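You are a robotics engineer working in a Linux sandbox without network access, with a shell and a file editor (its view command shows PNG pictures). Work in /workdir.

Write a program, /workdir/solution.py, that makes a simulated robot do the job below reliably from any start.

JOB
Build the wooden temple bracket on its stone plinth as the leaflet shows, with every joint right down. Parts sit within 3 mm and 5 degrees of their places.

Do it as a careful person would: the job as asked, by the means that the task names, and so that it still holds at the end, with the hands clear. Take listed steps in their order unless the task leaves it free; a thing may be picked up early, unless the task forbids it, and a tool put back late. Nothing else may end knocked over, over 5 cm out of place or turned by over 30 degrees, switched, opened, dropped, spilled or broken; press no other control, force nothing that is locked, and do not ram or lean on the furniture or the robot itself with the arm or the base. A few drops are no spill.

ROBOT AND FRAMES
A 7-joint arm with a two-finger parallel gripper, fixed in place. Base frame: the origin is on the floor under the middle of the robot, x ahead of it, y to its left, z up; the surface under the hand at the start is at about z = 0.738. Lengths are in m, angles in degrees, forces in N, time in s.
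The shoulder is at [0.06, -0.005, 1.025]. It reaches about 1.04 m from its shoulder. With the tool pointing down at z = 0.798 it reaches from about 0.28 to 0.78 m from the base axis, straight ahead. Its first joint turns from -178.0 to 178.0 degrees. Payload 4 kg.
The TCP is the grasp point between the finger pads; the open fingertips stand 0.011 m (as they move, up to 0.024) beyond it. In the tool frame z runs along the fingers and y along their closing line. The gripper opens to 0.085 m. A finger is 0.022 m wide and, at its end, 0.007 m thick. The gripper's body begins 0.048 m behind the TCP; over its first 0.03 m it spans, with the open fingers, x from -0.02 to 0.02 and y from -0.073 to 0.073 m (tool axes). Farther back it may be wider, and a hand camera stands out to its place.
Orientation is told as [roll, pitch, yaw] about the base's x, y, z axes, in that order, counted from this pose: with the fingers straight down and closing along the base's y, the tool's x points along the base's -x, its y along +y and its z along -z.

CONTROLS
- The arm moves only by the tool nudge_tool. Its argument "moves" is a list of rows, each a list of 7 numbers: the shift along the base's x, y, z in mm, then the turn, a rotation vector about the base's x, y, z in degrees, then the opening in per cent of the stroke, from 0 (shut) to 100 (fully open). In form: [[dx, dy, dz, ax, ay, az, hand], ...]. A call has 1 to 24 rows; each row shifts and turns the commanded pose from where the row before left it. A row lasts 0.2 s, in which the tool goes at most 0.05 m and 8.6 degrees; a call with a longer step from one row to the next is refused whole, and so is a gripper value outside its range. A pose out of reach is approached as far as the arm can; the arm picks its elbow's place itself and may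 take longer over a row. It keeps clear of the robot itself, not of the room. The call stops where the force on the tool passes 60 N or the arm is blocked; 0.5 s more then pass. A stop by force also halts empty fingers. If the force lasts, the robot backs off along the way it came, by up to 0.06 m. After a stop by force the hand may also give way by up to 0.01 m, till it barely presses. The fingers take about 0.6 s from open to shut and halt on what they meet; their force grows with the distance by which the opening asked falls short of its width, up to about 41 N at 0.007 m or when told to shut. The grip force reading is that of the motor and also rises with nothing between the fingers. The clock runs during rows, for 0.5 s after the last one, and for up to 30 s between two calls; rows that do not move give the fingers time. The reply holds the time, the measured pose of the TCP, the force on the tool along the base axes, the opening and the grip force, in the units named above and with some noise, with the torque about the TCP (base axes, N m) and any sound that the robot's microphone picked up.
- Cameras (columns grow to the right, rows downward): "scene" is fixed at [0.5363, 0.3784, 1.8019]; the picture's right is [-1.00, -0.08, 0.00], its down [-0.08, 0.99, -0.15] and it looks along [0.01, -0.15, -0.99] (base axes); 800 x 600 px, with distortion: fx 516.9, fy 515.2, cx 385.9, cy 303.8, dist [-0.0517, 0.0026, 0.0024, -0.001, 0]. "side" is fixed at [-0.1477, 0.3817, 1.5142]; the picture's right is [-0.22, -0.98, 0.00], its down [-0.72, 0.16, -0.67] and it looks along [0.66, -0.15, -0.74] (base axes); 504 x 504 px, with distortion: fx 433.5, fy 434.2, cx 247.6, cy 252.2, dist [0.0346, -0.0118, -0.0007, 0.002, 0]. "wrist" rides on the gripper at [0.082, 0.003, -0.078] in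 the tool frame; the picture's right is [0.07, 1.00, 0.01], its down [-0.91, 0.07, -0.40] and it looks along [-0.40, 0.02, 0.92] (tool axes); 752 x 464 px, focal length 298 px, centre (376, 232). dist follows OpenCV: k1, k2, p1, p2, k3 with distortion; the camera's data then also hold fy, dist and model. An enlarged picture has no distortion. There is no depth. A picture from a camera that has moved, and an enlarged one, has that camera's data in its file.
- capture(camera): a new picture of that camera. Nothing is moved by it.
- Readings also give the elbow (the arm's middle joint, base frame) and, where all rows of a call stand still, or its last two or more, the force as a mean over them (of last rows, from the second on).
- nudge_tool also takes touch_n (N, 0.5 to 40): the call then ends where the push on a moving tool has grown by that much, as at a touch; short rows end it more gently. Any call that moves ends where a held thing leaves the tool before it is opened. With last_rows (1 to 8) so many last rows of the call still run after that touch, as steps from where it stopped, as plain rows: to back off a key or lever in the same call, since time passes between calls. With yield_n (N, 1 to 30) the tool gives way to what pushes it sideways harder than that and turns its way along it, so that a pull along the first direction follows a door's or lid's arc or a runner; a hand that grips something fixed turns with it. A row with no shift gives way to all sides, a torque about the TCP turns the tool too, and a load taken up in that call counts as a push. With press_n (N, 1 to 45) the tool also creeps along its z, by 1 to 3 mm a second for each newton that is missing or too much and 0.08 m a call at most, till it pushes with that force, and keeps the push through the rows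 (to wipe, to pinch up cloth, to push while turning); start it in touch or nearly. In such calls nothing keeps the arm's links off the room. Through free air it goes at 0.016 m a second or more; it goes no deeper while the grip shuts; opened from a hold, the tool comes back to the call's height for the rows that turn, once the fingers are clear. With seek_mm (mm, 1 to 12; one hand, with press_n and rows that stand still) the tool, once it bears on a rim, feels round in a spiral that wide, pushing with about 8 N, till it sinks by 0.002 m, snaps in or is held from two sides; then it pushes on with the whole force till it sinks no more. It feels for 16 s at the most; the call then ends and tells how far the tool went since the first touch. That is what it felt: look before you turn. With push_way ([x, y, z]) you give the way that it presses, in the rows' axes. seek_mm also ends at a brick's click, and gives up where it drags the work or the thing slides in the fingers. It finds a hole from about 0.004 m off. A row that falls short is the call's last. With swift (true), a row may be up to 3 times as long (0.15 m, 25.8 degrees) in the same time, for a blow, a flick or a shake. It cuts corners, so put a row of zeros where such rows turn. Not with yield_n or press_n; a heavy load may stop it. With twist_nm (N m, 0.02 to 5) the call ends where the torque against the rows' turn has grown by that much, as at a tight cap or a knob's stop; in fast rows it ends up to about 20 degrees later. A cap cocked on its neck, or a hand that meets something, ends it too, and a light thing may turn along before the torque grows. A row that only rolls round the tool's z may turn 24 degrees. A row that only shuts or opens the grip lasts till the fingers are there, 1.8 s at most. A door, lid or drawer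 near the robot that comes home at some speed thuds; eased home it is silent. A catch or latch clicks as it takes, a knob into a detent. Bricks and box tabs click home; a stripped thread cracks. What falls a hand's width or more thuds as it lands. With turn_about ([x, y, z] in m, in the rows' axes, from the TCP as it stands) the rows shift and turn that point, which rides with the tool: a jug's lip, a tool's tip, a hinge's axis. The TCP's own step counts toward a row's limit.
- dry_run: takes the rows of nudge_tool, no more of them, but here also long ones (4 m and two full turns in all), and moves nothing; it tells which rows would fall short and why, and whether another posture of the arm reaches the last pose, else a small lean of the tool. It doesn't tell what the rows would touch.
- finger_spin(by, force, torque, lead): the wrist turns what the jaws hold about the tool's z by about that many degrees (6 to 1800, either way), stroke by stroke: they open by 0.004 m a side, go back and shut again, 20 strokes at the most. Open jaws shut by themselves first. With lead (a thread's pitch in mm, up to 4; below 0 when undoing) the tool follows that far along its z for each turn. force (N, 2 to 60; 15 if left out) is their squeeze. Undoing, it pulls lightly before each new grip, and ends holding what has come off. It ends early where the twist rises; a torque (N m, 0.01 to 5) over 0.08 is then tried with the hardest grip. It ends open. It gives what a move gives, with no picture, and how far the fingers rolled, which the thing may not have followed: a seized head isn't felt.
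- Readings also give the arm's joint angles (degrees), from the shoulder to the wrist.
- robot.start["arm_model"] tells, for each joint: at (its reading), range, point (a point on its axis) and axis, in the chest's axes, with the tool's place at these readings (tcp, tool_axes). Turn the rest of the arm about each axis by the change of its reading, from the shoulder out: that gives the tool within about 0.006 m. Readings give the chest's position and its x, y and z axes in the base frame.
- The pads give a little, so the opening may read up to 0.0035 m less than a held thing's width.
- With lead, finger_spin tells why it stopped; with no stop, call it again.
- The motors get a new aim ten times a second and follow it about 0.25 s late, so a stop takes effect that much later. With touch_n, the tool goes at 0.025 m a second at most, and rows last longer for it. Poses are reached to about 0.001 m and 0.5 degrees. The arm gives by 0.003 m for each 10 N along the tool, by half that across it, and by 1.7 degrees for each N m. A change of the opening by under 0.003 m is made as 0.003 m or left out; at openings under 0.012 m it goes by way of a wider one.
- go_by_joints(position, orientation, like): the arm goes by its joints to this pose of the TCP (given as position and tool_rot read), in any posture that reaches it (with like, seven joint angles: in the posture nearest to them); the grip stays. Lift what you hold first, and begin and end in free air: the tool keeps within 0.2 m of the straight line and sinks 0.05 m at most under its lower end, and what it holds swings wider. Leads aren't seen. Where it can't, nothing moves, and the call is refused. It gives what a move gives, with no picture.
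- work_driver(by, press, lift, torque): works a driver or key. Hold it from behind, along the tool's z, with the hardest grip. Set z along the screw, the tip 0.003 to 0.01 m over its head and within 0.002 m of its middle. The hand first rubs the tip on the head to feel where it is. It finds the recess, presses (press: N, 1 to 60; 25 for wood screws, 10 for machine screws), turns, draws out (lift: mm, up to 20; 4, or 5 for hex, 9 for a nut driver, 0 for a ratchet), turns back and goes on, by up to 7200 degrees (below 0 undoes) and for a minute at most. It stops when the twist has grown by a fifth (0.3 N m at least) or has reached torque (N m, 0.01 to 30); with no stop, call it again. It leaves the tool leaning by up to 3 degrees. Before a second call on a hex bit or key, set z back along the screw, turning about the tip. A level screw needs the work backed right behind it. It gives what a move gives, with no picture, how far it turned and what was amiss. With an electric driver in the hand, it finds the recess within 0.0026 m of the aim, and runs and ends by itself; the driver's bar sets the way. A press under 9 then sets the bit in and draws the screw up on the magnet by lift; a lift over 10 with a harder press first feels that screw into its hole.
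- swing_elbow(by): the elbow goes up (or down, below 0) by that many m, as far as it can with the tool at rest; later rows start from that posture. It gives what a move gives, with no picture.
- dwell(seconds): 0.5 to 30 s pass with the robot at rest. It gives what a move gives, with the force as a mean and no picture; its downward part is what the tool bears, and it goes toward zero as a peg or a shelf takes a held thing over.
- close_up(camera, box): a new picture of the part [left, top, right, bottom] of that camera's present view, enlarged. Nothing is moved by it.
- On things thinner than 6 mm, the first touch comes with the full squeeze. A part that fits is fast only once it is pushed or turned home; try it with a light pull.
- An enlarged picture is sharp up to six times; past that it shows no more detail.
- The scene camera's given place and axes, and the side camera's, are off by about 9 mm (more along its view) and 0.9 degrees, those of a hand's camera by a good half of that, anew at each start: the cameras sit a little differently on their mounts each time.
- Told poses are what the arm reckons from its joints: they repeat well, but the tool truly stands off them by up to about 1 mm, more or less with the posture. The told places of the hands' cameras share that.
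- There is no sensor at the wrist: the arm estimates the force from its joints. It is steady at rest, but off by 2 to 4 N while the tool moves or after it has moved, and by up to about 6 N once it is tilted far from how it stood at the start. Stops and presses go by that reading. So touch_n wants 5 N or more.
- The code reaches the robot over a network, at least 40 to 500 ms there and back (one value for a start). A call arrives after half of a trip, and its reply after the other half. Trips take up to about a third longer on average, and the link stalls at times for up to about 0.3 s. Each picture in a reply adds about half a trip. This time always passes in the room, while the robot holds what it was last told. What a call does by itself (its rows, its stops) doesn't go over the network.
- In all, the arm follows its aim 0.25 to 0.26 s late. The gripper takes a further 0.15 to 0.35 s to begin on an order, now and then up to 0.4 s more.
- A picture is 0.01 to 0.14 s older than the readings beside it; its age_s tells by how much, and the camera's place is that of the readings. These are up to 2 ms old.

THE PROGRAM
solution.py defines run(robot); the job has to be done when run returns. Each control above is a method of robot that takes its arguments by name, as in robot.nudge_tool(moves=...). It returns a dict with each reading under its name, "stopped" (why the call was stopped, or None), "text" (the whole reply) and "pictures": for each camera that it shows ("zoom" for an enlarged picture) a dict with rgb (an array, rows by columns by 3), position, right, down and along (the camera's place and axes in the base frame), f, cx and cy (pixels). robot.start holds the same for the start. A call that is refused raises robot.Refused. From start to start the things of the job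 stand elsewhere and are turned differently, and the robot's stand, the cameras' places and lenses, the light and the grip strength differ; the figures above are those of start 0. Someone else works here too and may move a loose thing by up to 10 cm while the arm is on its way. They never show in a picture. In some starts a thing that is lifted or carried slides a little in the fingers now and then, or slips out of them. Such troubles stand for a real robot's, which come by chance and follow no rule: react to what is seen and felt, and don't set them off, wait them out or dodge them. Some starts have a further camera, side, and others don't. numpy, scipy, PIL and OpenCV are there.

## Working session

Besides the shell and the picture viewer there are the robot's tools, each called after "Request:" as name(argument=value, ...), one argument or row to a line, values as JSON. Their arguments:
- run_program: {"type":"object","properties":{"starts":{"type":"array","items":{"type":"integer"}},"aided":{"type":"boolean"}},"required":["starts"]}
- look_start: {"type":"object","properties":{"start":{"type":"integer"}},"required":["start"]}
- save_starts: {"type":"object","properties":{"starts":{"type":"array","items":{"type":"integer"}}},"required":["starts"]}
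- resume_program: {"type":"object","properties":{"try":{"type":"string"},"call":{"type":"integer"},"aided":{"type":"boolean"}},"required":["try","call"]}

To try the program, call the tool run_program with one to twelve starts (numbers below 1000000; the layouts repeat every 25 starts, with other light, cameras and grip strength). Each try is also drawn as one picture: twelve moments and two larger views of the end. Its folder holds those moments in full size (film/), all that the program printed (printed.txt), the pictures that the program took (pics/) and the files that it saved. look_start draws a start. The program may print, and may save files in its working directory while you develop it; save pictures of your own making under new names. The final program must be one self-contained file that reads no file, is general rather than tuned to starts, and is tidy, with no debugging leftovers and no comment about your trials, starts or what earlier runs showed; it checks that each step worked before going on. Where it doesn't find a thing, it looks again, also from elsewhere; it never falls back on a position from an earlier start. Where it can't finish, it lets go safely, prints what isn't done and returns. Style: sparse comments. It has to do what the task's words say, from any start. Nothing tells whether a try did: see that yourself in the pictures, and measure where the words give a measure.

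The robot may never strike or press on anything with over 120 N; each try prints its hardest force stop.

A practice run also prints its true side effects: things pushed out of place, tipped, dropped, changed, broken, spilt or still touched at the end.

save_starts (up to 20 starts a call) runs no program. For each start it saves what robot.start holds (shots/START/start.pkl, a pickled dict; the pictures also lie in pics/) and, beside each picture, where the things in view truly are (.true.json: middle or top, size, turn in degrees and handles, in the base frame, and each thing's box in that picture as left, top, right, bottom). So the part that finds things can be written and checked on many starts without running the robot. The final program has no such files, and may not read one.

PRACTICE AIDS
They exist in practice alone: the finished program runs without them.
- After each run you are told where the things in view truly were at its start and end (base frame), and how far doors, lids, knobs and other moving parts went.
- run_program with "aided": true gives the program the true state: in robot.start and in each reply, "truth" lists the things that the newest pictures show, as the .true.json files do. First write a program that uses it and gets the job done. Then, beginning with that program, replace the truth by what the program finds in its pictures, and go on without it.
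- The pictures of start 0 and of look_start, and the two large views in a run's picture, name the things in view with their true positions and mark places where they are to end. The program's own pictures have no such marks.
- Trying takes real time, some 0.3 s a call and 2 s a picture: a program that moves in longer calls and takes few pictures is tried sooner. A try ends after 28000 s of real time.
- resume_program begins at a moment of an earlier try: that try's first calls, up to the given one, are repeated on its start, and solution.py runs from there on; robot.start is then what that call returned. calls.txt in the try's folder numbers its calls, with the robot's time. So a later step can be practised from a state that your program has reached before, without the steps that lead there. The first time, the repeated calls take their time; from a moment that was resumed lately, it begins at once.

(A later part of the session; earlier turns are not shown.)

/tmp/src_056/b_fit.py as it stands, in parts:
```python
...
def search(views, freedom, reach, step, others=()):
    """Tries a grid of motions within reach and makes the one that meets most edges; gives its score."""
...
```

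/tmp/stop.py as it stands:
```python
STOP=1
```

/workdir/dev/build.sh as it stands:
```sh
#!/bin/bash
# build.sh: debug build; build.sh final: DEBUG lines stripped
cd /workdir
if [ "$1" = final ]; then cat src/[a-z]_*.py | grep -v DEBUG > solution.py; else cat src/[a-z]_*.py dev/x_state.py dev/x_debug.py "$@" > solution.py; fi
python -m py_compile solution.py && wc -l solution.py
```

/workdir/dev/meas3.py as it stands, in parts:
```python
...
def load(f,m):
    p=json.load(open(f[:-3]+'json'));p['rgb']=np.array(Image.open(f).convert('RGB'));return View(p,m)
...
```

```bash
cd /workdir && grep -n DEBUG src/*.py | cut -c1-220; cat dev/x_debug.py dev/x_state.py dev/x_graft.py; cat /tmp/gbase.py /tmp/g122.py
```

```text
src/a_geom.py:16:DEBUG = None
src/c_arm.py:45:        self.force = np.array(reply["ft_force"])  # DEBUG
src/c_arm.py:93:                DEBUG and DEBUG('stopped', reply['stopped'], self.force)
src/c_arm.py:118:            DEBUG and DEBUG('!! elbow', self.joints, self.pose[:3, 3])
src/c_arm.py:120:            DEBUG and DEBUG('!! elbow', self.joints, self.pose[:3, 3])
src/d_find.py:242:            DEBUG and DEBUG('identify', trials)
src/d_find.py:328:        DEBUG and DEBUG('recognise', len(lump), [(p.quality, round(tilt_of(p.pose))) for p in results[:6]], view=views, parts=results[:1])
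src/f_site.py:102:            DEBUG and DEBUG('via')
src/f_site.py:207:        DEBUG and DEBUG('plinth', len(used), plinth.quality, np.abs([view.drift for view in used]).max())
src/f_site.py:232:        DEBUG and DEBUG('calibrated', self.table, self.scale, np.sort([p.quality for p in self.loose]), self.missing())
src/f_site.py:241:            DEBUG and DEBUG('plaque', shares)
src/f_site.py:285:                DEBUG and DEBUG('gone', part.kind, twin.quality, twin.evidence)
src/f_site.py:293:        DEBUG and DEBUG('sits', part.kind, twin.quality, twin.evidence, twin.centre - part.centre, (twin.bounds - part.bounds)[:, 2].max())
src/f_site.py:324:        DEBUG and DEBUG('  fitted', score, twins[base].centre - self.plinth.centre, [v.drift for v in views], [p.quality for p in whole.parts], view=views, parts=whole.parts)
src/f_site.py:363:        DEBUG and DEBUG('TROUBLE', 'unseat', seat.kind)
src/f_site.py:376:                    DEBUG and DEBUG('FOUND', 'in its seat', part.kind, offsets.mean(0))
src/f_site.py:421:        DEBUG and DEBUG('FOUND', part.kind, part.centre, part.quality, tilt_of(part.pose), mismatch(part, square))
src/f_site.py:456:                    DEBUG and DEBUG('examine', point, list(self.missing()))
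src/f_site.py:507:                    DEBUG and DEBUG('found', part.kind, part.centre, part.quality)
src/g_build.py:150:        DEBUG and DEBUG('locate', part.kind, twin.centre - part.centre, twin.quality, view=view, parts=[twin])
src/g_build.py:173:        DEBUG and DEBUG('held', (inverse(tool) @ part.pose)[:3, 3] - held.pose[:3, 3], turn_of(inverse(tool) @ part.pose @ inverse(held.pose)), [p.quality for p in trials], view=view if len(trials) > 1
src/g_build.py:190:            DEBUG and DEBUG('gripped', arm.opening, grasp.width, arm.force)
src/g_build.py:241:        DEBUG and DEBUG('tower', group[-1].centre - self.tower[-1].centre, np.average([p.quality for p in group], weights=[p.evidence + 1e-6 for p in group]), [twins[s].quality for s in seats if s in t
src/g_build.py:256:        DEBUG and DEBUG('  sight', (lambda T: (T[:3, 3], turn_of(T)))(inverse(nearest(alike(self.target(seat)), part.pose)) @ part.pose), 'F', self.arm.force)
src/g_build.py:319:            DEBUG and DEBUG('TROUBLE', 'retry', seat.kind)
src/g_build.py:337:        DEBUG and DEBUG('SEATED', seat.kind, self.nominal(seat).local(part.pose[:3, 3]), turn_of(inverse(self.nominal(seat).pose) @ part.pose)[2])
src/g_build.py:367:                DEBUG and DEBUG('=== truing', seat.kind, self.worst_offset(), apply(motion, seat.part.centre) - seat.part.centre, turn_of(motion)[2], swing, grasp.gap, grasp.depth, 180 - tilt_of(grasp.
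src/g_build.py:406:                    DEBUG and DEBUG('=== make room', part.kind)
src/g_build.py:414:        DEBUG and DEBUG('=== staging', part.kind, part.centre, tilt_of(part.pose), grasp and (there.centre, tilt_of(there.pose), grasp.gap, grasp.depth, 180 - tilt_of(grasp.tool), grasp.draw))
src/g_build.py:446:        DEBUG and DEBUG('=== drag', part.kind, part.centre, plan and (180 - tilt_of(plan[0]), plan[1]))
src/g_build.py:464:        DEBUG and DEBUG('=== plan', seat.kind, part.centre, (grasp.gap, grasp.depth, 180 - tilt_of(grasp.hold), grasp.hold[:3, 3]))
src/g_build.py:512:            DEBUG and DEBUG('opening', self.arm.opening, self.width, self.arm.pose[:3, 3])
src/g_build.py:541:            DEBUG and DEBUG('state', self)
src/g_build.py:557:                DEBUG and DEBUG('TROUBLE', trouble if isinstance(trouble, Trouble) else 'CRASH ' + repr(trouble) + traceback.format_exc())
src/g_build.py:561:        DEBUG and DEBUG('INSPECT', np.array([np.linalg.norm(s.part.centre - self.nominal(s).centre) for s in self.seats if s.part]))
src/g_build.py:563:        DEBUG and DEBUG('END', sum(not seat.part for seat in self.seats))
np.set_printoptions(precision=2, suppress=True, linewidth=200)
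_t0 = time.time(); _summary = []; _states = {}; RESUME = None; STOP = 99; LIMIT = 2400
class _Spy:
    def __init__(self, robot):
        self.robot, self.start, self.Refused, self.n, self.log, self.truth, self.t = robot, robot.start, robot.Refused, 0, [], None, 0
    def __getattr__(self, name):
        def call(**kw):
            self.n += 1
            if time.time() - _t0 > LIMIT: _summary.append('TIME CAP'); raise KeyboardInterrupt
            try:
                r = getattr(self.robot, name)(**kw)
            except self.Refused as e:
                self.log.append((name, kw, str(e))); DEBUG('REFUSED', str(e)); raise
            self.log.append((name, kw, {k: ({c: {a: b for a, b in p.items() if a != 'rgb'} for c, p in v.items()} if k == 'pictures' else v) for k, v in r.items()}))
            self.truth = r.get('truth') or self.truth; self.t = r.get('time_s', self.t)
            for line in r['text'].splitlines():
                if any(w in line for w in ('sound', 'reach', 'heard', 'short')): DEBUG('!!', line)
            return r
        return call
def _fmt(a):
    if isinstance(a, (float, np.floating)): return '%.2f' % a
    if isinstance(a, (list, tuple)): return '(' + ' '.join(map(_fmt, a)) + ')'
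    return str(a)
def DEBUG(tag, *a, view=None, parts=()):
    if tag == 'identify': return
    if tag == 'state':
        _states[_spy.n] = dump_state(a[0])
        if len(a[0].tower) >= STOP: raise KeyboardInterrupt
        return
    line = ' '.join(['%3d %4.0f %4.0f' % (_spy.n, _spy.t, time.time() - _t0), tag, *map(_fmt, a)])
    open('debug.txt', 'a').write(line + '\n')
    if tag in ('TROUBLE', 'END'): _summary.append(line[:4] + line[14:100].replace('TROUBLE', ''))
    for k, view in enumerate([] if view is None else view if isinstance(view, list) else [view]):
        im = view.rgb[..., ::-1].copy()
        for t in trace_all([view], parts, (), 2):
            g, tr = t.match(t.part.world(t.points), 0.3)
            for p, q in zip(t.origin, tr):
                cv2.circle(im, tuple(int(x) for x in p * 16), 12, (255, 255, 0) if q > 0.25 else (255, 0, 255), -1, cv2.LINE_AA, 4)
        cv2.imwrite('v%03d_%s%s.jpg' % (_spy.n, tag.strip(), k or ''), im)
_run = run
def run(robot):
    global _spy
    _spy = _Spy(robot)
    try:
        if RESUME:
            folder, call = RESUME
            _spy.start, log, _ = pickle.load(open(folder + '/log.pkl', 'rb'))
            _spy.log, _spy.n = log[:call], call
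            b = load_state(folder, call, _spy); assert b.call == call
            b.build()
        else:
            _run(_spy)
    except KeyboardInterrupt: pass
    except Exception:
        DEBUG('CRASH', traceback.format_exc()); _summary.append(traceback.format_exc()[-200:])
    print('\n'.join(_summary[:3] + _summary[3:][-4:]))
    pickle.dump((_spy.start, _spy.log, _states), open('log.pkl', 'wb'))


import pickle, time, traceback, io
class _P(pickle.Pickler):
    def persistent_id(self, o):
        if isinstance(o, Shape): return ('shape', [k for k, v in SHAPES.items() if v is o][0])
        if isinstance(o, type) and globals().get(o.__name__) is o and o.__module__ == Part.__module__: return ('class', o.__name__)
        if isinstance(o, View): return ('none', 0)
        if isinstance(o, Arm): return ('none', 0)
class _U(pickle.Unpickler):
    def persistent_load(self, p):
        return SHAPES[p[1]] if p[0] == 'shape' else globals()[p[1]] if p[0] == 'class' else None
def dump_state(b):
    f = io.BytesIO(); a = b.arm
    _P(f).dump((b.__dict__, {k: v for k, v in a.__dict__.items() if k not in ('robot', 'first', 'mounts')}, {k: m.error for k, m in a.mounts.items()}))
    return f.getvalue()
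def load_state(folder, call, robot=None):
    start, log, states = pickle.load(open(folder + '/log.pkl', 'rb'))
    class Fake: pass
    fake = Fake(); fake.start = start
    b = Builder(Arm(fake)); b.arm.robot = robot
    call = max(k for k in states if k <= call)
    d, a, m = _U(io.BytesIO(states[call])).load()
    d.pop('arm'); b.__dict__.update(d); b.arm.__dict__.update(a)
    for k in m: b.arm.mounts[k].error = m[k]
    b.call = call
    if hasattr(b.area, "points"): b.area = ConvexHull(b.area.points).equations
    for s, t in zip(b.seats, leaflet()): s.central = t.central
    return b

def _graft(spy):
    b = load_state(*GRAFT, spy); a = b.arm
    b.shut_in, b.takedowns, b.truings, b.swing = None, 0, 0, 2.5
    for s in b.seats: s.misses = 0
    a.read(spy.start); a.aim, a.asked = a.pose, a.opening
    spy.start = pickle.load(open(GRAFT[0] + '/log.pkl', 'rb'))[0]
    b.doubt = True
    patch(b)
    b.build()
_run = _graft

def finished(b):
    b.loose=[]
    for s in b.seats[1:]: s.part=b.nominal(s)
    for k in range(3): b.check_tower(); show(b,'start')
def show(b,tag): DEBUG('TRIAL',tag,b.worst_offset(),'lead',turn_of(b.remedy(10))[2]-turn_of(b.remedy(11,12))[2],[wrap(heading(s.part.pose[:,0])-heading(b.nominal(s).pose[:,0]),90) for s in b.seats if s.step in (8,9,11,12)],b.shift_of(10)[:2],b.shift_of(12)[:2],len(b.tower),heading(b.plinth.pose[:,0]))
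GRAFT=('/workdir/runs/053_start122',999); LIMIT=9000
def patch(b):
    finished(b)
    for k in range(4):
        b.true_up(); b.check_tower(); show(b,'after')
```

```bash
cd /workdir && echo "STOP = 13" > /tmp/stop.py && dev/build.sh /tmp/stop.py && grep -n "def target" -A32 solution.py && grep -n "def leaflet" -A40 solution.py && grep -n "class Seat" -A25 solution.py && grep -n "def circling" -A8 solution.py && grep -n "def fit_tower" -A28 solution.py
```

```text
2568 solution.py
1440:    def target(self, seat):
1441-        """Where a part must go to meet the parts below as they really sit, as square as their play allows."""
1442-        part = self.nominal(seat)
1443-        points = self.plinth.world([patch.mean(0) for patch in seat.joints.values()])
1444-        motions = [lower.part.pose @ inverse(self.nominal(lower).pose) for lower in seat.joints]
1445-        shifts = np.array([apply(motion, point) - point for motion, point in zip(motions, points)])
1446-        levers = (points - points.mean(0)) * (1, 1, 0)
1447-        if np.abs(levers).max() > 20:
1448-            yaw = np.degrees(np.cross(levers, shifts)[:, 2].sum() / (levers ** 2).sum())
1449-            play = 0.0 if "beam" in seat.kind else 0.3
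1450-        else:
1451-            yaw, play = np.mean([turn_of(motion)[2] for motion in motions]), 2.0
1452-        yaw -= np.clip(yaw, -play, play)
1453-        shift, along = shifts.mean(0), part.pose[:3, 0]
1454-        if seat.kind == "blue beam":
1455-            shift += along * (along @ (self.shift_of(seat.step - 1) - shift))
1456-        return part.at(frame(shift) @ about(points.mean(0), turn(yaw * Z)) @ part.pose)
1457-
1458-    def shift_of(self, step):
1459-        """How far the parts of a step sit off their nominal places."""
1460-        seats = [seat for seat in self.seats if seat.step == step and seat.part]
1461-        return np.mean([seat.part.centre - self.nominal(seat).centre for seat in seats] or [0 * Z], axis=0)
1462-
1463-    def space(self, without=None, also=()):
1464-        clutter = self.clutter
1465-        # A part that is unaccounted for may lie anywhere on the tower.
1466-        if self.searching:
1467-            ghosts = [self.nominal(seat) for seat in self.seats if seat.part or seat.tries]
1468-            clutter = np.vstack([clutter] + [part.world(part.shape.skin[::8]) + 30 * Z for part in ghosts])
1469-        points = [part.world(part.shape.skin) for part in self.parts + list(also) if part is not without]
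1470-        points = np.vstack([np.zeros((0, 3))] + points)
1471-        if without:
1472-            points = points[~without.holds(points)]
1383:def leaflet():
1384-    def ring(radius, yaw):
1385-        return [(radius * x, radius * y, yaw + 90 * abs(y)) for x, y in ((1, 0), (-1, 0), (0, 1), (0, -1))]
1386-
1387-    middle, across = [(0, 0, 0)], [(0, 0, 90)]
1388-    steps = [("plinth", 0, 0, middle), ("column", BOSS, 14, middle), ("large cross block", 86, 10, middle),
1389-             ("short blue arm", 104, 12, middle), ("short green arm", 104, 24, across),
1390-             ("small cross block", 128, 6, middle), ("grooved block", 128, 6, ring(INNER, 0)),
1391-             ("long blue arm", 140, 8, middle), ("long green arm", 140, 24, across),
1392-             ("grooved block", 164, 6, ring(OUTER, 90)),
1393-             ("blue beam", 176, 8, ring(OUTER, 90)[2:]), ("green beam", 176, 20, ring(OUTER, 90)[:2])]
1394-    seats = [Seat(number, kind, x, y, z, yaw, entry)
1395-             for number, (kind, z, entry, places) in enumerate(steps, 1) for x, y, yaw in places]
1396-    for lower, upper in itertools.combinations(seats, 2):
1397-        skin = upper.model.world(upper.model.shape.skin)
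1398-        touching = skin[lower.model.shape.distance(lower.model.local(skin)) < 0.05]
1399-        if len(touching) > 3:
1400-            upper.joints[lower] = np.array([touching.min(0), touching.max(0)])
1401-    return seats
1402-
1403-
1404-OUTSKIRTS = 170.0
1405-
1406-
1407-class Site:
1408-    """What is known of the table, the loose parts and the tower."""
1409-
1410-    def __init__(self, arm):
1411-        self.arm, self.seats = arm, leaflet()
1412-        self.loose, self.held, self.clutter = [], None, np.zeros((0, 3))
1413-        self.table, self.scale, self.area = 738.0, 1.0, None
1414-        self.hints, self.shunned, self.refuted, self.searched, self.palette = [], [], [], [], None
1415-        self.doubt, self.rearranged, self.searching = False, True, False
1416-        scene = arm.first["scene"]
1417-        self.bearing = heading(scene.ground(scene.centre, self.table) - arm.shoulder)
1418-        self.table_points = fan(np.r_[arm.shoulder[:2], self.table], self.bearing + span(26, 2), range(440, 700, 15))
1419-
1420-    @property
1421-    def plinth(self):
1422-        return self.seats[0].part
1423-
1372:class Seat:
1373-    """A part's place over the plinth, whose plaque faces -y. It sinks in by entry, and its joints guide it for bite."""
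1374-
1375-    def __init__(self, step, kind, x, y, z, yaw, entry):
1376-        self.step, self.kind, self.entry = step, kind, entry
1377-        self.model = Part(kind, frame((x, y, z)) @ turn(yaw * Z), 1.0)
1378-        self.central = not (x or y)
1379-        self.bite = entry / 2 if "green" in kind else entry
1380-        self.part, self.joints, self.tries, self.misses = None, {}, 0, 0
1381-
1382-
1383-def leaflet():
1384-    def ring(radius, yaw):
1385-        return [(radius * x, radius * y, yaw + 90 * abs(y)) for x, y in ((1, 0), (-1, 0), (0, 1), (0, -1))]
1386-
1387-    middle, across = [(0, 0, 0)], [(0, 0, 90)]
1388-    steps = [("plinth", 0, 0, middle), ("column", BOSS, 14, middle), ("large cross block", 86, 10, middle),
1389-             ("short blue arm", 104, 12, middle), ("short green arm", 104, 24, across),
1390-             ("small cross block", 128, 6, middle), ("grooved block", 128, 6, ring(INNER, 0)),
1391-             ("long blue arm", 140, 8, middle), ("long green arm", 140, 24, across),
1392-             ("grooved block", 164, 6, ring(OUTER, 90)),
1393-             ("blue beam", 176, 8, ring(OUTER, 90)[2:]), ("green beam", 176, 20, ring(OUTER, 90)[:2])]
1394-    seats = [Seat(number, kind, x, y, z, yaw, entry)
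1395-             for number, (kind, z, entry, places) in enumerate(steps, 1) for x, y, yaw in places]
1396-    for lower, upper in itertools.combinations(seats, 2):
1397-        skin = upper.model.world(upper.model.shape.skin)
1922:def circling(bite):
1923-    """Rows of shifts along, outward and up, and a turn, by which a part circles a little while the chamfers meet."""
1924-    yield 0, 0, bite + 1, 0
1925-    for k, share in enumerate(np.linspace(0.08, 1, 15)):
1926-        yield *fan((bite + 0.5 - 4.5 * share) * Z, [90 * k], [0.9 * min(1, 5 * share, 3 - 3 * share)])[0], 0
1927-
1928-
1929-def weaving(bite):
1930-    """Such rows for a green beam. The blue beams tip sooner than slide, so the laps must be felt for:
1703:    def fit_tower(self, views, twins, freedoms, others, rounds=(1.0, 0.4)):
1704-        """Fits stand-ins for the parts in some seats, each free within the play of its joints."""
1705-        ties = [Tie(twins[upper], twins[lower], upper.model.local(patch), lower.model.local(patch))
1706-                for upper in twins for lower, patch in upper.joints.items() if lower in twins]
1707-        plays = [loose(twin, 1, 1.5) for seat, twin in twins.items() if seat.joints]
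1708-        fit(views, list(twins.values()), freedoms + plays, others, rounds, ties)
1709-
1710-    def follow_plinth(self, views):
1711-        """Finds the plinth, and what stands on it, again if it has been pushed or moved."""
1712-        def tried(motion):
1713-            twins = {seat: seat.part.at(motion @ seat.part.pose) for seat in self.seats if seat.part}
1714-            whole = Freedom(twins.values(), frame(twins[base].centre), [3, 3, 0, 0, 0, 2])
1715-            return search(views, whole, [12, 12, 0, 0, 0, 6], 2.5), twins, whole
1716-
1717-        base = self.seats[0]
1718-        score, twins, whole = tried(np.eye(4))
1719-        if score < 0.25:
1720-            motions = [frame(shift) @ about(self.plinth.centre, turn(yaw * Z))
1721-                       for shift in box(span(96, 24), span(96, 24), [0]) for yaw in span(36, 12)]
1722-            _, twins, whole = max(map(tried, motions), key=lambda result: result[0])
1723-        drifts = [DriftFreedom([view], 0.5) for view in views]
1724-        self.fit_tower(views, twins, [whole] + drifts, self.loose, (2, 1, 0.4))
1725-        DEBUG and DEBUG('  fitted', score, twins[base].centre - self.plinth.centre, [v.drift for v in views], [p.quality for p in whole.parts], view=views, parts=whole.parts)
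1726-        # The woodwork can twist by some degrees without the plinth.
1727-        unturned = self.plinth.at(frame(twins[base].centre - self.plinth.centre) @ self.plinth.pose)
1728-        fit(views, [unturned], [loose(unturned, 0, 0)], whole.parts[1:] + self.loose)
1729-        twins[base] = unturned if unturned.quality > twins[base].quality - 0.05 else twins[base]
1730-        moved = mismatch(twins[base], self.plinth) > 2.5
1731-        if not moved or twins[base].quality > 0.45:
```

Request:
run_program(
  starts=[137,112],
  aided=true,
)

```text
start 137: the program ran to its end; ended at 505 s after 288 calls; force stops 0; side effects: none; picture: runs/057_start137/film.png
truly, at the start (base frame, m): stone plinth middle [0.569, 0.363, 0.769], turned 151.0 degrees; round column middle [0.639, 0.474, 0.776], turned -14.0 degrees; large cross block middle [0.766, 0.369, 0.759], turned -136.0 degrees; short blue arm middle [0.142, 0.564, 0.759], turned -62.0 degrees; short green arm middle [0.247, 0.437, 0.759], turned 114.0 degrees; grooved block middle [0.502, 0.205, 0.754], turned 150.0 degrees; grooved block middle [0.618, 0.149, 0.754], turned 18.0 degrees; grooved block middle [0.645, 0.233, 0.754], turned 71.0 degrees; grooved block middle [0.727, 0.237, 0.754], turned -7.0 degrees; small cross block middle [0.451, 0.405, 0.754], turned 34.0 degrees; long blue arm middle [0.225, 0.562, 0.759], turned -51.0 degrees; long green arm middle [0.411, 0.494, 0.759], turned 45.0 degrees; grooved block middle [0.566, 0.12, 0.754], turned -39.0 degrees; grooved block middle [0.492, 0.496, 0.754], turned -4.0 degrees; grooved block middle [0.815, 0.285, 0.754], turned 141.0 degrees; grooved block middle [0.645, 0.03, 0.754], turned -93.0 degrees
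truly, at the end (base frame, m): stone plinth middle [0.569, 0.363, 0.769], turned 151.0 degrees; round column middle [0.569, 0.363, 0.812], turned -28.0 degrees; large cross block middle [0.569, 0.363, 0.85], turned -119.0 degrees; short blue arm middle [0.568, 0.362, 0.869], turned -29.0 degrees; short green arm middle [0.568, 0.362, 0.869], turned -119.0 degrees; grooved block middle [0.547, 0.323, 0.889], turned -119.0 degrees; grooved block middle [0.493, 0.403, 0.927], turned 61.0 degrees; grooved block middle [0.528, 0.384, 0.889], turned 152.0 degrees; grooved block middle [0.59, 0.402, 0.889], turned 61.0 degrees; small cross block middle [0.568, 0.362, 0.889], turned 151.0 degrees; long blue arm middle [0.569, 0.362, 0.907], turned 151.0 degrees; long green arm middle [0.568, 0.362, 0.907], turned -119.0 degrees; grooved block middle [0.566, 0.12, 0.754], turned -39.0 degrees; grooved block middle [0.608, 0.341, 0.889], turned -29.0 degrees; grooved block middle [0.815, 0.285, 0.754], turned 141.0 degrees; grooved block middle [0.645, 0.03, 0.754], turned -93.0 degrees
263  the long green arm does not sit right

start 112: the program ran to its end; ended at 471 s after 281 calls; force stops 0; side effects: none; picture: runs/057_start112/film.png
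truly, at the start (base frame, m): stone plinth middle [0.569, 0.363, 0.769], turned 151.0 degrees; round column middle [0.639, 0.474, 0.776], turned -14.0 degrees; large cross block middle [0.766, 0.369, 0.759], turned -136.0 degrees; short blue arm middle [0.142, 0.564, 0.759], turned -62.0 degrees; short green arm middle [0.247, 0.437, 0.759], turned 114.0 degrees; grooved block middle [0.502, 0.205, 0.754], turned 150.0 degrees; grooved block middle [0.618, 0.149, 0.754], turned 18.0 degrees; grooved block middle [0.645, 0.233, 0.754], turned 71.0 degrees; grooved block middle [0.727, 0.237, 0.754], turned -7.0 degrees; small cross block middle [0.451, 0.405, 0.754], turned 34.0 degrees; long blue arm middle [0.225, 0.562, 0.759], turned -51.0 degrees; long green arm middle [0.411, 0.494, 0.759], turned 45.0 degrees; grooved block middle [0.566, 0.12, 0.754], turned -39.0 degrees; grooved block middle [0.492, 0.496, 0.754], turned -4.0 degrees; grooved block middle [0.815, 0.285, 0.754], turned 141.0 degrees; grooved block middle [0.645, 0.03, 0.754], turned -93.0 degrees
truly, at the end (base frame, m): stone plinth middle [0.569, 0.363, 0.769], turned 151.0 degrees; round column middle [0.569, 0.363, 0.812], turned -28.0 degrees; large cross block middle [0.569, 0.363, 0.85], turned -119.0 degrees; short blue arm middle [0.568, 0.363, 0.869], turned -29.0 degrees; short green arm middle [0.568, 0.363, 0.869], turned -119.0 degrees; grooved block middle [0.547, 0.323, 0.889], turned -119.0 degrees; grooved block middle [0.493, 0.405, 0.927], turned 61.0 degrees; grooved block middle [0.528, 0.385, 0.889], turned 151.0 degrees; grooved block middle [0.59, 0.402, 0.889], turned 62.0 degrees; small cross block middle [0.569, 0.363, 0.889], turned 152.0 degrees; long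 blue arm middle [0.568, 0.363, 0.907], turned 151.0 degrees; long green arm middle [0.569, 0.363, 0.907], turned -119.0 degrees; grooved block middle [0.566, 0.12, 0.754], turned -39.0 degrees; grooved block middle [0.608, 0.342, 0.889], turned 151.0 degrees; grooved block middle [0.815, 0.285, 0.754], turned 141.0 degrees; grooved block middle [0.645, 0.03, 0.754], turned -93.0 degrees
```

```bash
cd /workdir && cp /tmp/final_056.py solution.py; for k in 137 112; do sed -n '/=== plan long blue/,$p' runs/057_start$k/debug.txt | cut -c1-210 | head -56; echo; done; grep -n "def sits" -A14 src/f_site.py
```

```text
225  383  424 === plan long blue arm [224.78 561.51 758.74] (3 13.66 15.00 [-32.64   0.    30.5 ])
227  389  428 locate long blue arm [-0.04  0.37  0.36] 0.98
230  394  432 gripped 18.70 18.92 [-1.6 -1.   0.5]
234  402  444 held [0.17 0.27 0.15] [-0.04  0.06 -0.08] (0.91)
234  402  444   sight ([ 1.76 -0.82 24.07] [-0.19 -0.44  0.2 ]) F [-1.2  0.4  0. ]
234  402  444 tower [-0.15 -0.01  0.  ] 0.92 (0.00 0.00 0.89)
237  405  448 held [-0.04  0.02  0.02] [-0.07 -0.06 -0.02] (0.91)
237  405  448   sight ([ 0.16 -0.02 11.06] [-0.14 -0.22 -0.14]) F [-0.4 -1.4 -0.6]
239  410  460 held [0.07 0.09 0.  ] [-0.03  0.13 -0.04] (0.91)
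239  410  460   sight ([0.81 0.04 0.31] [-0.16 -0.24 -0.1 ]) F [-0.9  0.7  0.2]
239  410  460 tower [-0.1   0.06  0.  ] 0.94 (0.68 1.00 0.94)
242  414  465 tower [ 0.71 -0.37  0.  ] 0.92 (0.96 0.82 0.93 0.90)
242  414  465 sits long blue arm 0.97 170.25 [0.05 0.04 0.13] 0.22
242  414  465 SEATED long blue arm [-0.71  0.69  0.  ] -0.09
242  414  465 === plan long green arm [411.16 493.67 758.74] (7 13.66 15.00 [-32.64   0.    30.5 ])
246  425  473 locate long green arm [0.01 0.16 0.71] 0.97
249  430  476 gripped 18.70 18.92 [-1.1  0.2  0.6]
253  438  487 held [-0.32  0.15 -0.39] [-0.09 -0.16  0.03] (0.99)
253  438  487   sight ([ 0.34 -0.9  41.31] [ 0.19 -0.06  0.22]) F [-0.6  0.4  0.7]
253  438  487 tower [0.12 0.17 0.  ] 0.92 (0.00 0.00 0.91 0.92)
257  442  492 held [-0.07 -0.04 -0.44] [-0.04 -0.34  0.06] (0.94)
257  442  492   sight ([ 0.7   0.16 28.96] [-0.08 -0.52 -0.25]) F [-0.4 -0.3  0.3]
260  449  511 held [ 0.03  0.16 -1.08] [-0.06 -0.54 -0.11] (0.98)
260  449  511   sight ([ 0.39 -0.13  2.25] [ 0.05 -1.02 -0.14]) F [0. 0. 3.]
260  449  511 tower [-0.85 -0.03  0.  ] 0.90 (0.00 1.00 0.85 0.83)
263  453  516 tower [-0.03 -0.16  0.  ] 0.92 (0.93 0.86 0.96 0.90 0.89)
263  453  516 sits long green arm 0.93 115.00 [-0.21 -0.01  2.05] 2.84
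263  453  516 TROUBLE the long green arm does not sit right
271  474  531   fitted 0.77 [-0.15 -0.43  0.  ] ([-0.12 -0.09 -0.3 ] [ 0.01  0.1  -0.04] [ 0.11  0.   -0.15]) (0.80 0.89 0.98 0.83 0.92 0.82 0.87 0.85 0.85 0.94 0.87 0.92)
271  474  531 sits long green arm 0.92 581.25 [ 0.    0.02 -0.03] 0.26
271  474  531 === plan grooved block [617.88 148.03 753.49] (7 15.77 15.00 [-3.6  0.  30.9])
273  480  534 locate grooved block [-0.44  0.72  0.35] 0.98
277  486  540 gripped 31.70 31.53 [-0.8 -1.   0.4]
280  493  551 held [ 0.08  0.4  -0.3 ] [-0.04  0.26  0.08] (0.93)
280  493  551   sight ([-0.64  0.35 22.62] [-0.39 -0.13 -0.09]) F [ 0.7  0.3 -0.1]
280  493  551 tower [-0.24 -0.44 -0.  ] 1.00 (1.00)
283  496  555 held [ 0.22 -0.03 -0.16] [-0.03  0.14  0.07] (0.92)
283  496  555   sight ([-0.05 -0.33  9.25] [-0.07  0.13 -0.19]) F [ 1.  -0.4 -0.4]
285  500  571 held [ 0.04 -0.03  0.  ] [-0.02  0.08  0.05] (0.92)
285  500  571   sight ([ 0.37 -0.38  0.47] [-0.13  0.11 -0.25]) F [-0.5 -0.3  0. ]
285  500  571 tower [-0.    0.27 -0.  ] 0.99 (0.98)
288  504  576 tower [0.16 0.04 0.  ] 0.95 (0.91 0.98)
288  504  576 sits grooved block 0.91 99.50 [ 0.27 -0.08  0.56] 0.75
288  504  576 SEATED grooved block [0.97 0.35 0.  ] -0.17

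224  371  406 === plan long blue arm [224.38 562.37 759.58] (3 13.69 15.00 [-32.69   0.    30.5 ])
226  377  411 locate long blue arm [ 0.59 -0.28 -0.15] 0.97
229  382  415 gripped 18.80 18.95 [ 0.5 -0.6  0.6]
233  390  426 held [-0.34 -0.03  0.34] [ 0.01 -0.39  0.08] (0.92)
233  390  426   sight ([ 0.21 -0.46 23.76] [-0.2   0.3   0.42]) F [-0.4 -0.9  0.3]
233  390  426 tower [-0.12  0.14 -0.  ] 0.94 (0.00 0.95 0.90)
237  394  430 held [-0.04  0.1   0.01] [ 0.01  0.16 -0.01] (0.92)
237  394  430   sight ([ 0.4  -1.11 11.66] [-0.3  -0.36  0.05]) F [-1.9 -1.4  0.7]
239  399  439 held [0.02 0.08 0.1 ] [ 0.01  0.11 -0.07] (0.90)
239  399  439   sight ([ 0.72 -0.31  0.05] [-0.14 -0.03  0.63]) F [-1.2 -0.6  0.3]
239  399  440 tower [-0.08  0.26  0.  ] 0.96 (0.89 0.00 0.92)
242  403  444 tower [ 0.6  -0.79 -0.  ] 0.93 (0.97 0.88 0.96 0.90)
242  403  444 sits long blue arm 0.98 126.00 [-0.05  0.02 -0.6 ] 0.14
242  403  444 SEATED long blue arm [-0.24 -0.08 -0.  ] 0.26
242  403  444 === plan long green arm [410.94 494.61 759.58] (7 13.69 15.00 [-32.69   0.    30.5 ])
246  413  451 locate long green arm [ 0.28 -0.03  0.42] 0.97
249  418  455 gripped 18.80 18.95 [-0.7 -1.9  0.8]
253  427  467 held [-0.7   0.02  2.55] [-0.    0.2   0.15] (0.99)
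253  427  467   sight ([-0.14 -0.99 38.39] [-0.02  0.2  -0.08]) F [-2.2 -1.1  0.3]
253  427  467 tower [ 0.63 -0.07 -0.  ] 0.96 (0.00 1.00 0.94 0.95)
258  432  473 held [-0.05 -0.02  0.14] [ 0.01 -0.01 -0.01] (0.99)
258  432  473   sight ([ 0.01  0.24 28.23] [-0.18 -0.23  0.11]) F [-0.9 -0.9  0.6]
261  438  491 held [ 0.11  0.34 -2.3 ] [ 0.02 -0.53 -0.19] (0.98)
261  438  491   sight ([0.46 0.26 2.31] [-0.03 -0.35  0.33]) F [-1.7  0.5  0.8]
261  438  491 tower [-0.81  0.3   0.  ] 0.96 (0.00 0.00 0.83 0.99)
264  442  497 tower [ 0.17 -0.29  0.  ] 0.95 (0.97 0.86 0.99 0.84 0.97)
264  442  497 sits long green arm 0.95 102.00 [-0.13 -0.22  1.85] 2.86
264  442  497 SEATED long green arm [-0.12  0.16 -0.  ] 0.06
264  442  497 === plan grooved block [617.98 149.4  754.31] (7 15.79 15.00 [-3.6  0.  30.9])
267  449  502 locate grooved block [-0.07  0.01  0.01] 1.00
270  454  506 gripped 31.60 31.58 [-1.1 -0.3  1. ]
273  460  515 held [-0.56  0.21  0.07] [-0.    0.57  0.02] (0.99)
273  460  515   sight ([-0.7   0.63 22.14] [-0.53  0.08  0.11]) F [-1.3 -0.6  0.5]
273  460  515 tower [-0.44  0.1  -0.  ] 0.96 (1.00)
276  462  519 held [ 0.05  0.04 -0.01] [0.   0.11 0.  ] (0.99)
276  462  519   sight ([0.1  0.07 9.56] [-0.18 -0.1   0.11]) F [-1.8 -0.2  0.5]
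278  467  529 held [0.04 0.03 0.  ] [0.   0.03 0.01] (1.00)
278  467  529   sight ([-0.25  0.45  0.17] [-0.21 -0.1   0.11]) F [-1.2 -0.8  2.6]
278  467  529 tower [-0.05 -0.07 -0.  ] 0.96 (1.00)
281  470  533 tower [-0.77  0.29 -0.  ] 0.97 (0.98 1.00)
281  470  533 sits grooved block 0.97 89.50 [-0.01  0.01 -0.17] 0.03
281  470  533 SEATED grooved block [-0.69 -1.08 -0.  ] -0.23

296:    def sits(self, part, views, least=0.6):
297-        """Whether a part of the tower is there and right down."""
298-        twin = self.refit(part, views)
299-        lifts = (twin.bounds - part.bounds)[:, 2]
300-        return twin.evidence < 20 or twin.quality > least and lifts.mean() < 2 and lifts.max() < 3.5
301-
302-    def fit_tower(self, views, twins, freedoms, others, rounds=(1.0, 0.4)):
303-        """Fits stand-ins for the parts in some seats, each free within the play of its joints."""
304-        ties = [Tie(twins[upper], twins[lower], upper.model.local(patch), lower.model.local(patch))
305-                for upper in twins for lower, patch in upper.joints.items() if lower in twins]
306-        plays = [loose(twin, 1, 1.5) for seat, twin in twins.items() if seat.joints]
307-        fit(views, list(twins.values()), freedoms + plays, others, rounds, ties)
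308-
309-    def follow_plinth(self, views):
310-        """Finds the plinth, and what stands on it, again if it has been pushed or moved."""
```

```bash
cd /workdir && cat > /tmp/zs.py <<'E'
import glob,re,collections,numpy as np
ok=collections.defaultdict(list); bad=collections.defaultdict(list); ns=collections.defaultdict(list)
for f in sorted(glob.glob('runs/0[2-5]*/debug.txt')):
    z=None;F=None
    for l in open(f):
        m=re.search(r'sight \(\[([^\]]*)\] \[([^\]]*)\]\) F \[([^\]]*)\]',l)
        if m: z=float(m.group(1).split()[2]); F=float(m.group(3).split()[2]); p=float(m.group(2).split()[1])
        m=re.search(r'SEATED ([a-z ]*) \[',l)
        if m and z is not None: ok[m.group(1)].append(z)
        m=re.search(r'TROUBLE retry (.*)',l)
        if m and z is not None: bad[m.group(1).strip()].append((z,F,f[5:8]+':'+f.split('start')[1].split('/')[0]))
        m=re.search(r'TROUBLE the (.*) does not sit right$',l)
        if m and z is not None: ns[m.group(1).strip()].append((z,F,f[5:8]+':'+f.split('start')[1].split('/')[0]))
for k,v in ok.items():
    print(k,len(v),np.round(np.percentile(v,[0,5,50,95,99,100]),2)); print('   retry',sorted(bad[k])[:25]); print('   notsit',sorted(ns[k])[:14])
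E
python /tmp/zs.py
python - <<'E'
import cv2,numpy as np,glob
ims=[cv2.imread(glob.glob(f'/workdir/runs/056_start137/pics/{n}_*.png')[0]) for n in (316,319,481,484)]
cv2.imwrite('/tmp/m.png',np.vstack([np.hstack(ims[:2]),np.hstack(ims[2:])]) if len({i.shape for i in ims})==1 else np.vstack([np.hstack([cv2.resize(i,(752,464)) for i in ims[a:a+2]]) for a in (0,2)]))
E
```

```text
column 90 [-0.32 -0.09  0.28  0.93  1.35  1.42]
   retry []
   notsit []
large cross block 90 [-0.57 -0.22  0.16  0.67  0.94  1.1 ]
   retry [(-0.24, -0.7, '023:23'), (0.04, 0.1, '023:23'), (0.58, -0.7, '023:23'), (7.76, -0.2, '022:21'), (9.09, -1.4, '023:15')]
   notsit []
short blue arm 89 [-0.4  -0.33  0.05  0.57  0.86  0.89]
   retry []
   notsit []
short green arm 88 [-0.47 -0.28  0.12  0.75  0.99  1.2 ]
   retry [(9.75, -0.1, '047:96'), (10.36, -0.2, '022:15'), (11.22, 0.1, '026:47')]
   notsit []
small cross block 88 [-0.48 -0.23  0.09  0.56  0.73  1.11]
   retry []
   notsit []
grooved block 691 [-0.91 -0.42  0.11  0.96  1.71  1.98]
   retry [(2.07, 3.2, '022:15'), (2.07, 5.3, '022:23'), (2.17, 3.4, '022:20'), (2.38, 4.2, '022:24'), (2.39, 3.1, '022:24')]
   notsit []
long blue arm 87 [-0.55 -0.35  0.11  0.69  0.86  0.9 ]
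   retry []
   notsit []
long green arm 84 [-1.44 -0.28  0.38  1.48  2.24  2.31]
   retry [(4.98, 6.5, '022:23'), (6.31, 7.4, '022:23'), (6.78, 6.6, '022:23'), (9.21, 12.3, '026:31'), (10.24, 6.7, '030:35'), (11.46, -1.4, '044:77')]
   notsit [(0.62, 1.0, '044:76'), (0.74, 1.3, '038:38'), (2.25, 3.0, '057:137')]
blue beam 168 [-1.28 -0.61  0.08  0.67  0.87  0.94]
   retry [(-0.03, 1.9, '026:38')]
   notsit [(-0.44, 2.8, '026:38'), (-0.24, 0.4, '022:10')]
green beam 161 [-1.4  -0.71  0.24  1.14  1.57  2.48]
   retry [(2.03, 4.3, '022:21'), (2.08, 3.1, '022:15'), (2.55, 4.1, '022:10')]
   notsit [(0.11, -0.4, '026:32')]
```

View /tmp/m.png

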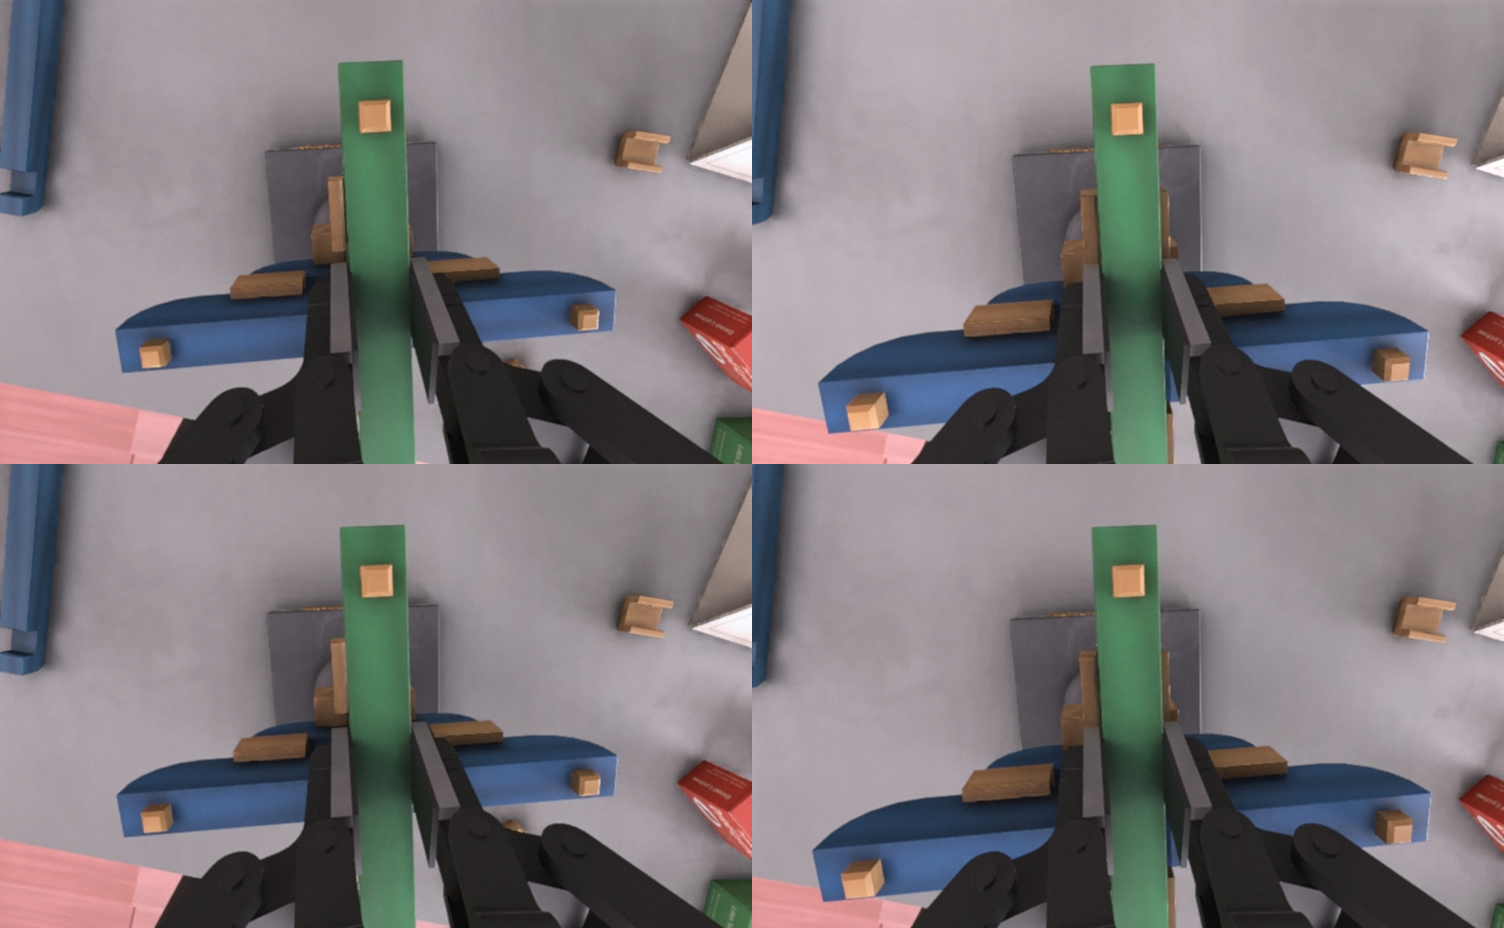

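```bash
cd /workdir && python - <<'E'
import pickle
for k in (137,112):
    s,log,_=pickle.load(open(f'runs/057_start{k}/log.pkl','rb'))
    for n,(name,kw,r) in enumerate(log,1):
        if 244<n<272 and isinstance(r,dict):
            t=[(x.get('name') or x.get('thing'),x.get('middle')) for x in (r.get('truth') or []) if 'long' in str(x)] if isinstance(r.get('truth'),list) else r.get('truth')
            print(k,n,name,r.get('position'),r.get('ft_force'),r.get('stopped'),str(t)[:200])
E
```

```text
137 245 nudge_tool [0.3959, 0.4766, 0.8187] [-1.8, 0.3, 0.3] None [('long blue arm', None), ('long green arm', None)]
137 246 close_up None None None [('long blue arm', None), ('long green arm', None)]
137 247 nudge_tool [0.3942, 0.4771, 0.8031] [-1.9, -0.2, 0.1] None [('long blue arm', None), ('long green arm', None)]
137 248 nudge_tool [0.3945, 0.4775, 0.7815] [-1.1, 0.1, 0.8] None [('long blue arm', None), ('long green arm', None)]
137 249 nudge_tool [0.3945, 0.4773, 0.7813] [-1.1, 0.2, 0.6] None [('long blue arm', None), ('long green arm', None)]
137 250 nudge_tool [0.3942, 0.4776, 0.7962] [-1.8, -0.4, -1.0] None [('long blue arm', None), ('long green arm', None)]
137 251 nudge_tool [0.5709, 0.3869, 0.9736] [-1.3, 1.1, -0.1] None [('long blue arm', None), ('long green arm', None)]
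137 252 nudge_tool [0.5785, 0.3826, 0.9689] [-0.6, 0.4, 0.7] None [('long blue arm', None), ('long green arm', None)]
137 253 close_up None None None [('long blue arm', None), ('long green arm', None)]
137 254 nudge_tool [0.5807, 0.3829, 0.9604] [-0.2, 0.0, 1.0] None [('long blue arm', None), ('long green arm', None)]
137 255 nudge_tool [0.5806, 0.3833, 0.956] [0.0, 0.1, 0.5] None [('long blue arm', None), ('long green arm', None)]
137 256 nudge_tool [0.5798, 0.3826, 0.9562] [-0.4, -0.3, 0.3] None [('long blue arm', None), ('long green arm', None)]
137 257 close_up None None None [('long blue arm', None), ('long green arm', None)]
137 258 nudge_tool [0.58, 0.383, 0.9285] [-0.2, -0.3, 2.3] None [('long blue arm', None), ('long green arm', None)]
137 259 nudge_tool [0.5799, 0.383, 0.9284] [0.0, 0.0, 3.0] None [('long blue arm', None), ('long green arm', None)]
137 260 close_up None None None [('long blue arm', None), ('long green arm', None)]
137 261 nudge_tool [0.5799, 0.3831, 0.9273] [0.2, -0.1, 0.6] None [('long blue arm', None), ('long green arm', None)]
137 262 nudge_tool [0.5804, 0.3831, 0.9597] [-0.6, 0.2, 0.2] None [('long blue arm', None), ('long green arm', None)]
137 263 close_up None None None [('long blue arm', None), ('long green arm', None)]
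137 264 nudge_tool [0.5803, 0.3832, 0.9594] [-0.7, 0.2, 0.4] None [('long blue arm', None), ('long green arm', None)]
137 265 nudge_tool [0.5231, 0.3878, 1.0495] [-1.0, -1.0, 0.3] None [('long blue arm', None), ('long green arm', None)]
137 266 close_up None None None [('long blue arm', None), ('long green arm', None)]
137 267 nudge_tool [0.5343, 0.3431, 1.05] [-2.2, -0.4, -0.4] None [('long blue arm', None), ('long green arm', None)]
137 268 nudge_tool [0.5416, 0.3168, 1.049] [-0.7, 0.3, 0.0] None [('long blue arm', None), ('long green arm', None)]
137 269 close_up None None None [('long blue arm', None), ('long green arm', None)]
137 270 nudge_tool [0.6274, 0.3215, 1.0284] [-0.1, 0.7, 1.1] None [('long blue arm', None), ('long green arm', None)]
137 271 close_up None None None [('long blue arm', None), ('long green arm', None)]
112 245 nudge_tool [0.3929, 0.4769, 0.8193] [0.1, -0.8, 0.7] None [('long blue arm', None), ('long green arm', None)]
112 246 close_up None None None [('long blue arm', None), ('long green arm', None)]
112 247 nudge_tool [0.3942, 0.4783, 0.804] [-0.6, -0.6, 0.7] None [('long blue arm', None), ('long green arm', None)]
112 248 nudge_tool [0.3943, 0.4783, 0.7818] [-0.1, -1.7, 1.3] None [('long blue arm', None), ('long green arm', None)]
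112 249 nudge_tool [0.3942, 0.4781, 0.7831] [-0.7, -1.9, 0.8] None [('long blue arm', None), ('long green arm', None)]
112 250 nudge_tool [0.394, 0.4777, 0.7965] [-0.8, -0.9, 0.0] None [('long blue arm', None), ('long green arm', None)]
112 251 nudge_tool [0.5703, 0.3882, 0.975] [-1.2, -0.2, 0.4] None [('long blue arm', None), ('long green arm', None)]
112 252 nudge_tool [0.5787, 0.384, 0.9702] [-2.2, -1.1, 0.3] None [('long blue arm', None), ('long green arm', None)]
112 253 close_up None None None [('long blue arm', None), ('long green arm', None)]
112 254 nudge_tool [0.5806, 0.3835, 0.9648] [-1.5, -1.4, 0.5] None [('long blue arm', None), ('long green arm', None)]
112 255 nudge_tool [0.58, 0.3829, 0.9604] [-0.5, -1.0, 0.7] None [('long blue arm', None), ('long green arm', None)]
112 256 nudge_tool [0.5809, 0.3836, 0.9593] [-1.2, -0.8, 0.1] None [('long blue arm', None), ('long green arm', None)]
112 257 nudge_tool [0.5808, 0.3836, 0.9601] [-0.9, -0.9, 0.6] None [('long blue arm', None), ('long green arm', None)]
112 258 close_up None None None [('long blue arm', None), ('long green arm', None)]
112 259 nudge_tool [0.5803, 0.3835, 0.9319] [-1.6, 0.7, 0.8] None [('long blue arm', None), ('long green arm', None)]
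112 260 nudge_tool [0.5802, 0.3834, 0.9317] [-1.7, 0.5, 0.8] None [('long blue arm', None), ('long green arm', None)]
112 261 close_up None None None [('long blue arm', None), ('long green arm', None)]
112 262 nudge_tool [0.5803, 0.3835, 0.9318] [-1.6, 0.6, 1.4] None [('long blue arm', None), ('long green arm', None)]
112 263 nudge_tool [0.5804, 0.383, 0.9647] [-0.6, -0.2, 0.8] None [('long blue arm', None), ('long green arm', None)]
112 264 close_up None None None [('long blue arm', None), ('long green arm', None)]
112 265 nudge_tool [0.5803, 0.3829, 0.9643] [-0.6, -0.2, 0.5] None [('long blue arm', None), ('long green arm', None)]
112 266 nudge_tool [0.6165, 0.1532, 0.8143] [-1.4, -1.2, 0.1] None [('long blue arm', None), ('long green arm', None)]
112 267 close_up None None None [('long blue arm', None), ('long green arm', None)]
112 268 nudge_tool [0.6164, 0.1536, 0.7978] [-1.8, -0.6, 0.6] None [('long blue arm', None), ('long green arm', None)]
112 269 nudge_tool [0.6166, 0.1531, 0.7748] [-0.9, -0.7, 1.0] None [('long blue arm', None), ('long green arm', None)]
112 270 nudge_tool [0.6168, 0.153, 0.7749] [-1.1, -0.3, 1.0] None [('long blue arm', None), ('long green arm', None)]
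112 271 nudge_tool [0.6156, 0.154, 0.7886] [-1.9, -1.0, 1.7] None [('long blue arm', None), ('long green arm', None)]
```

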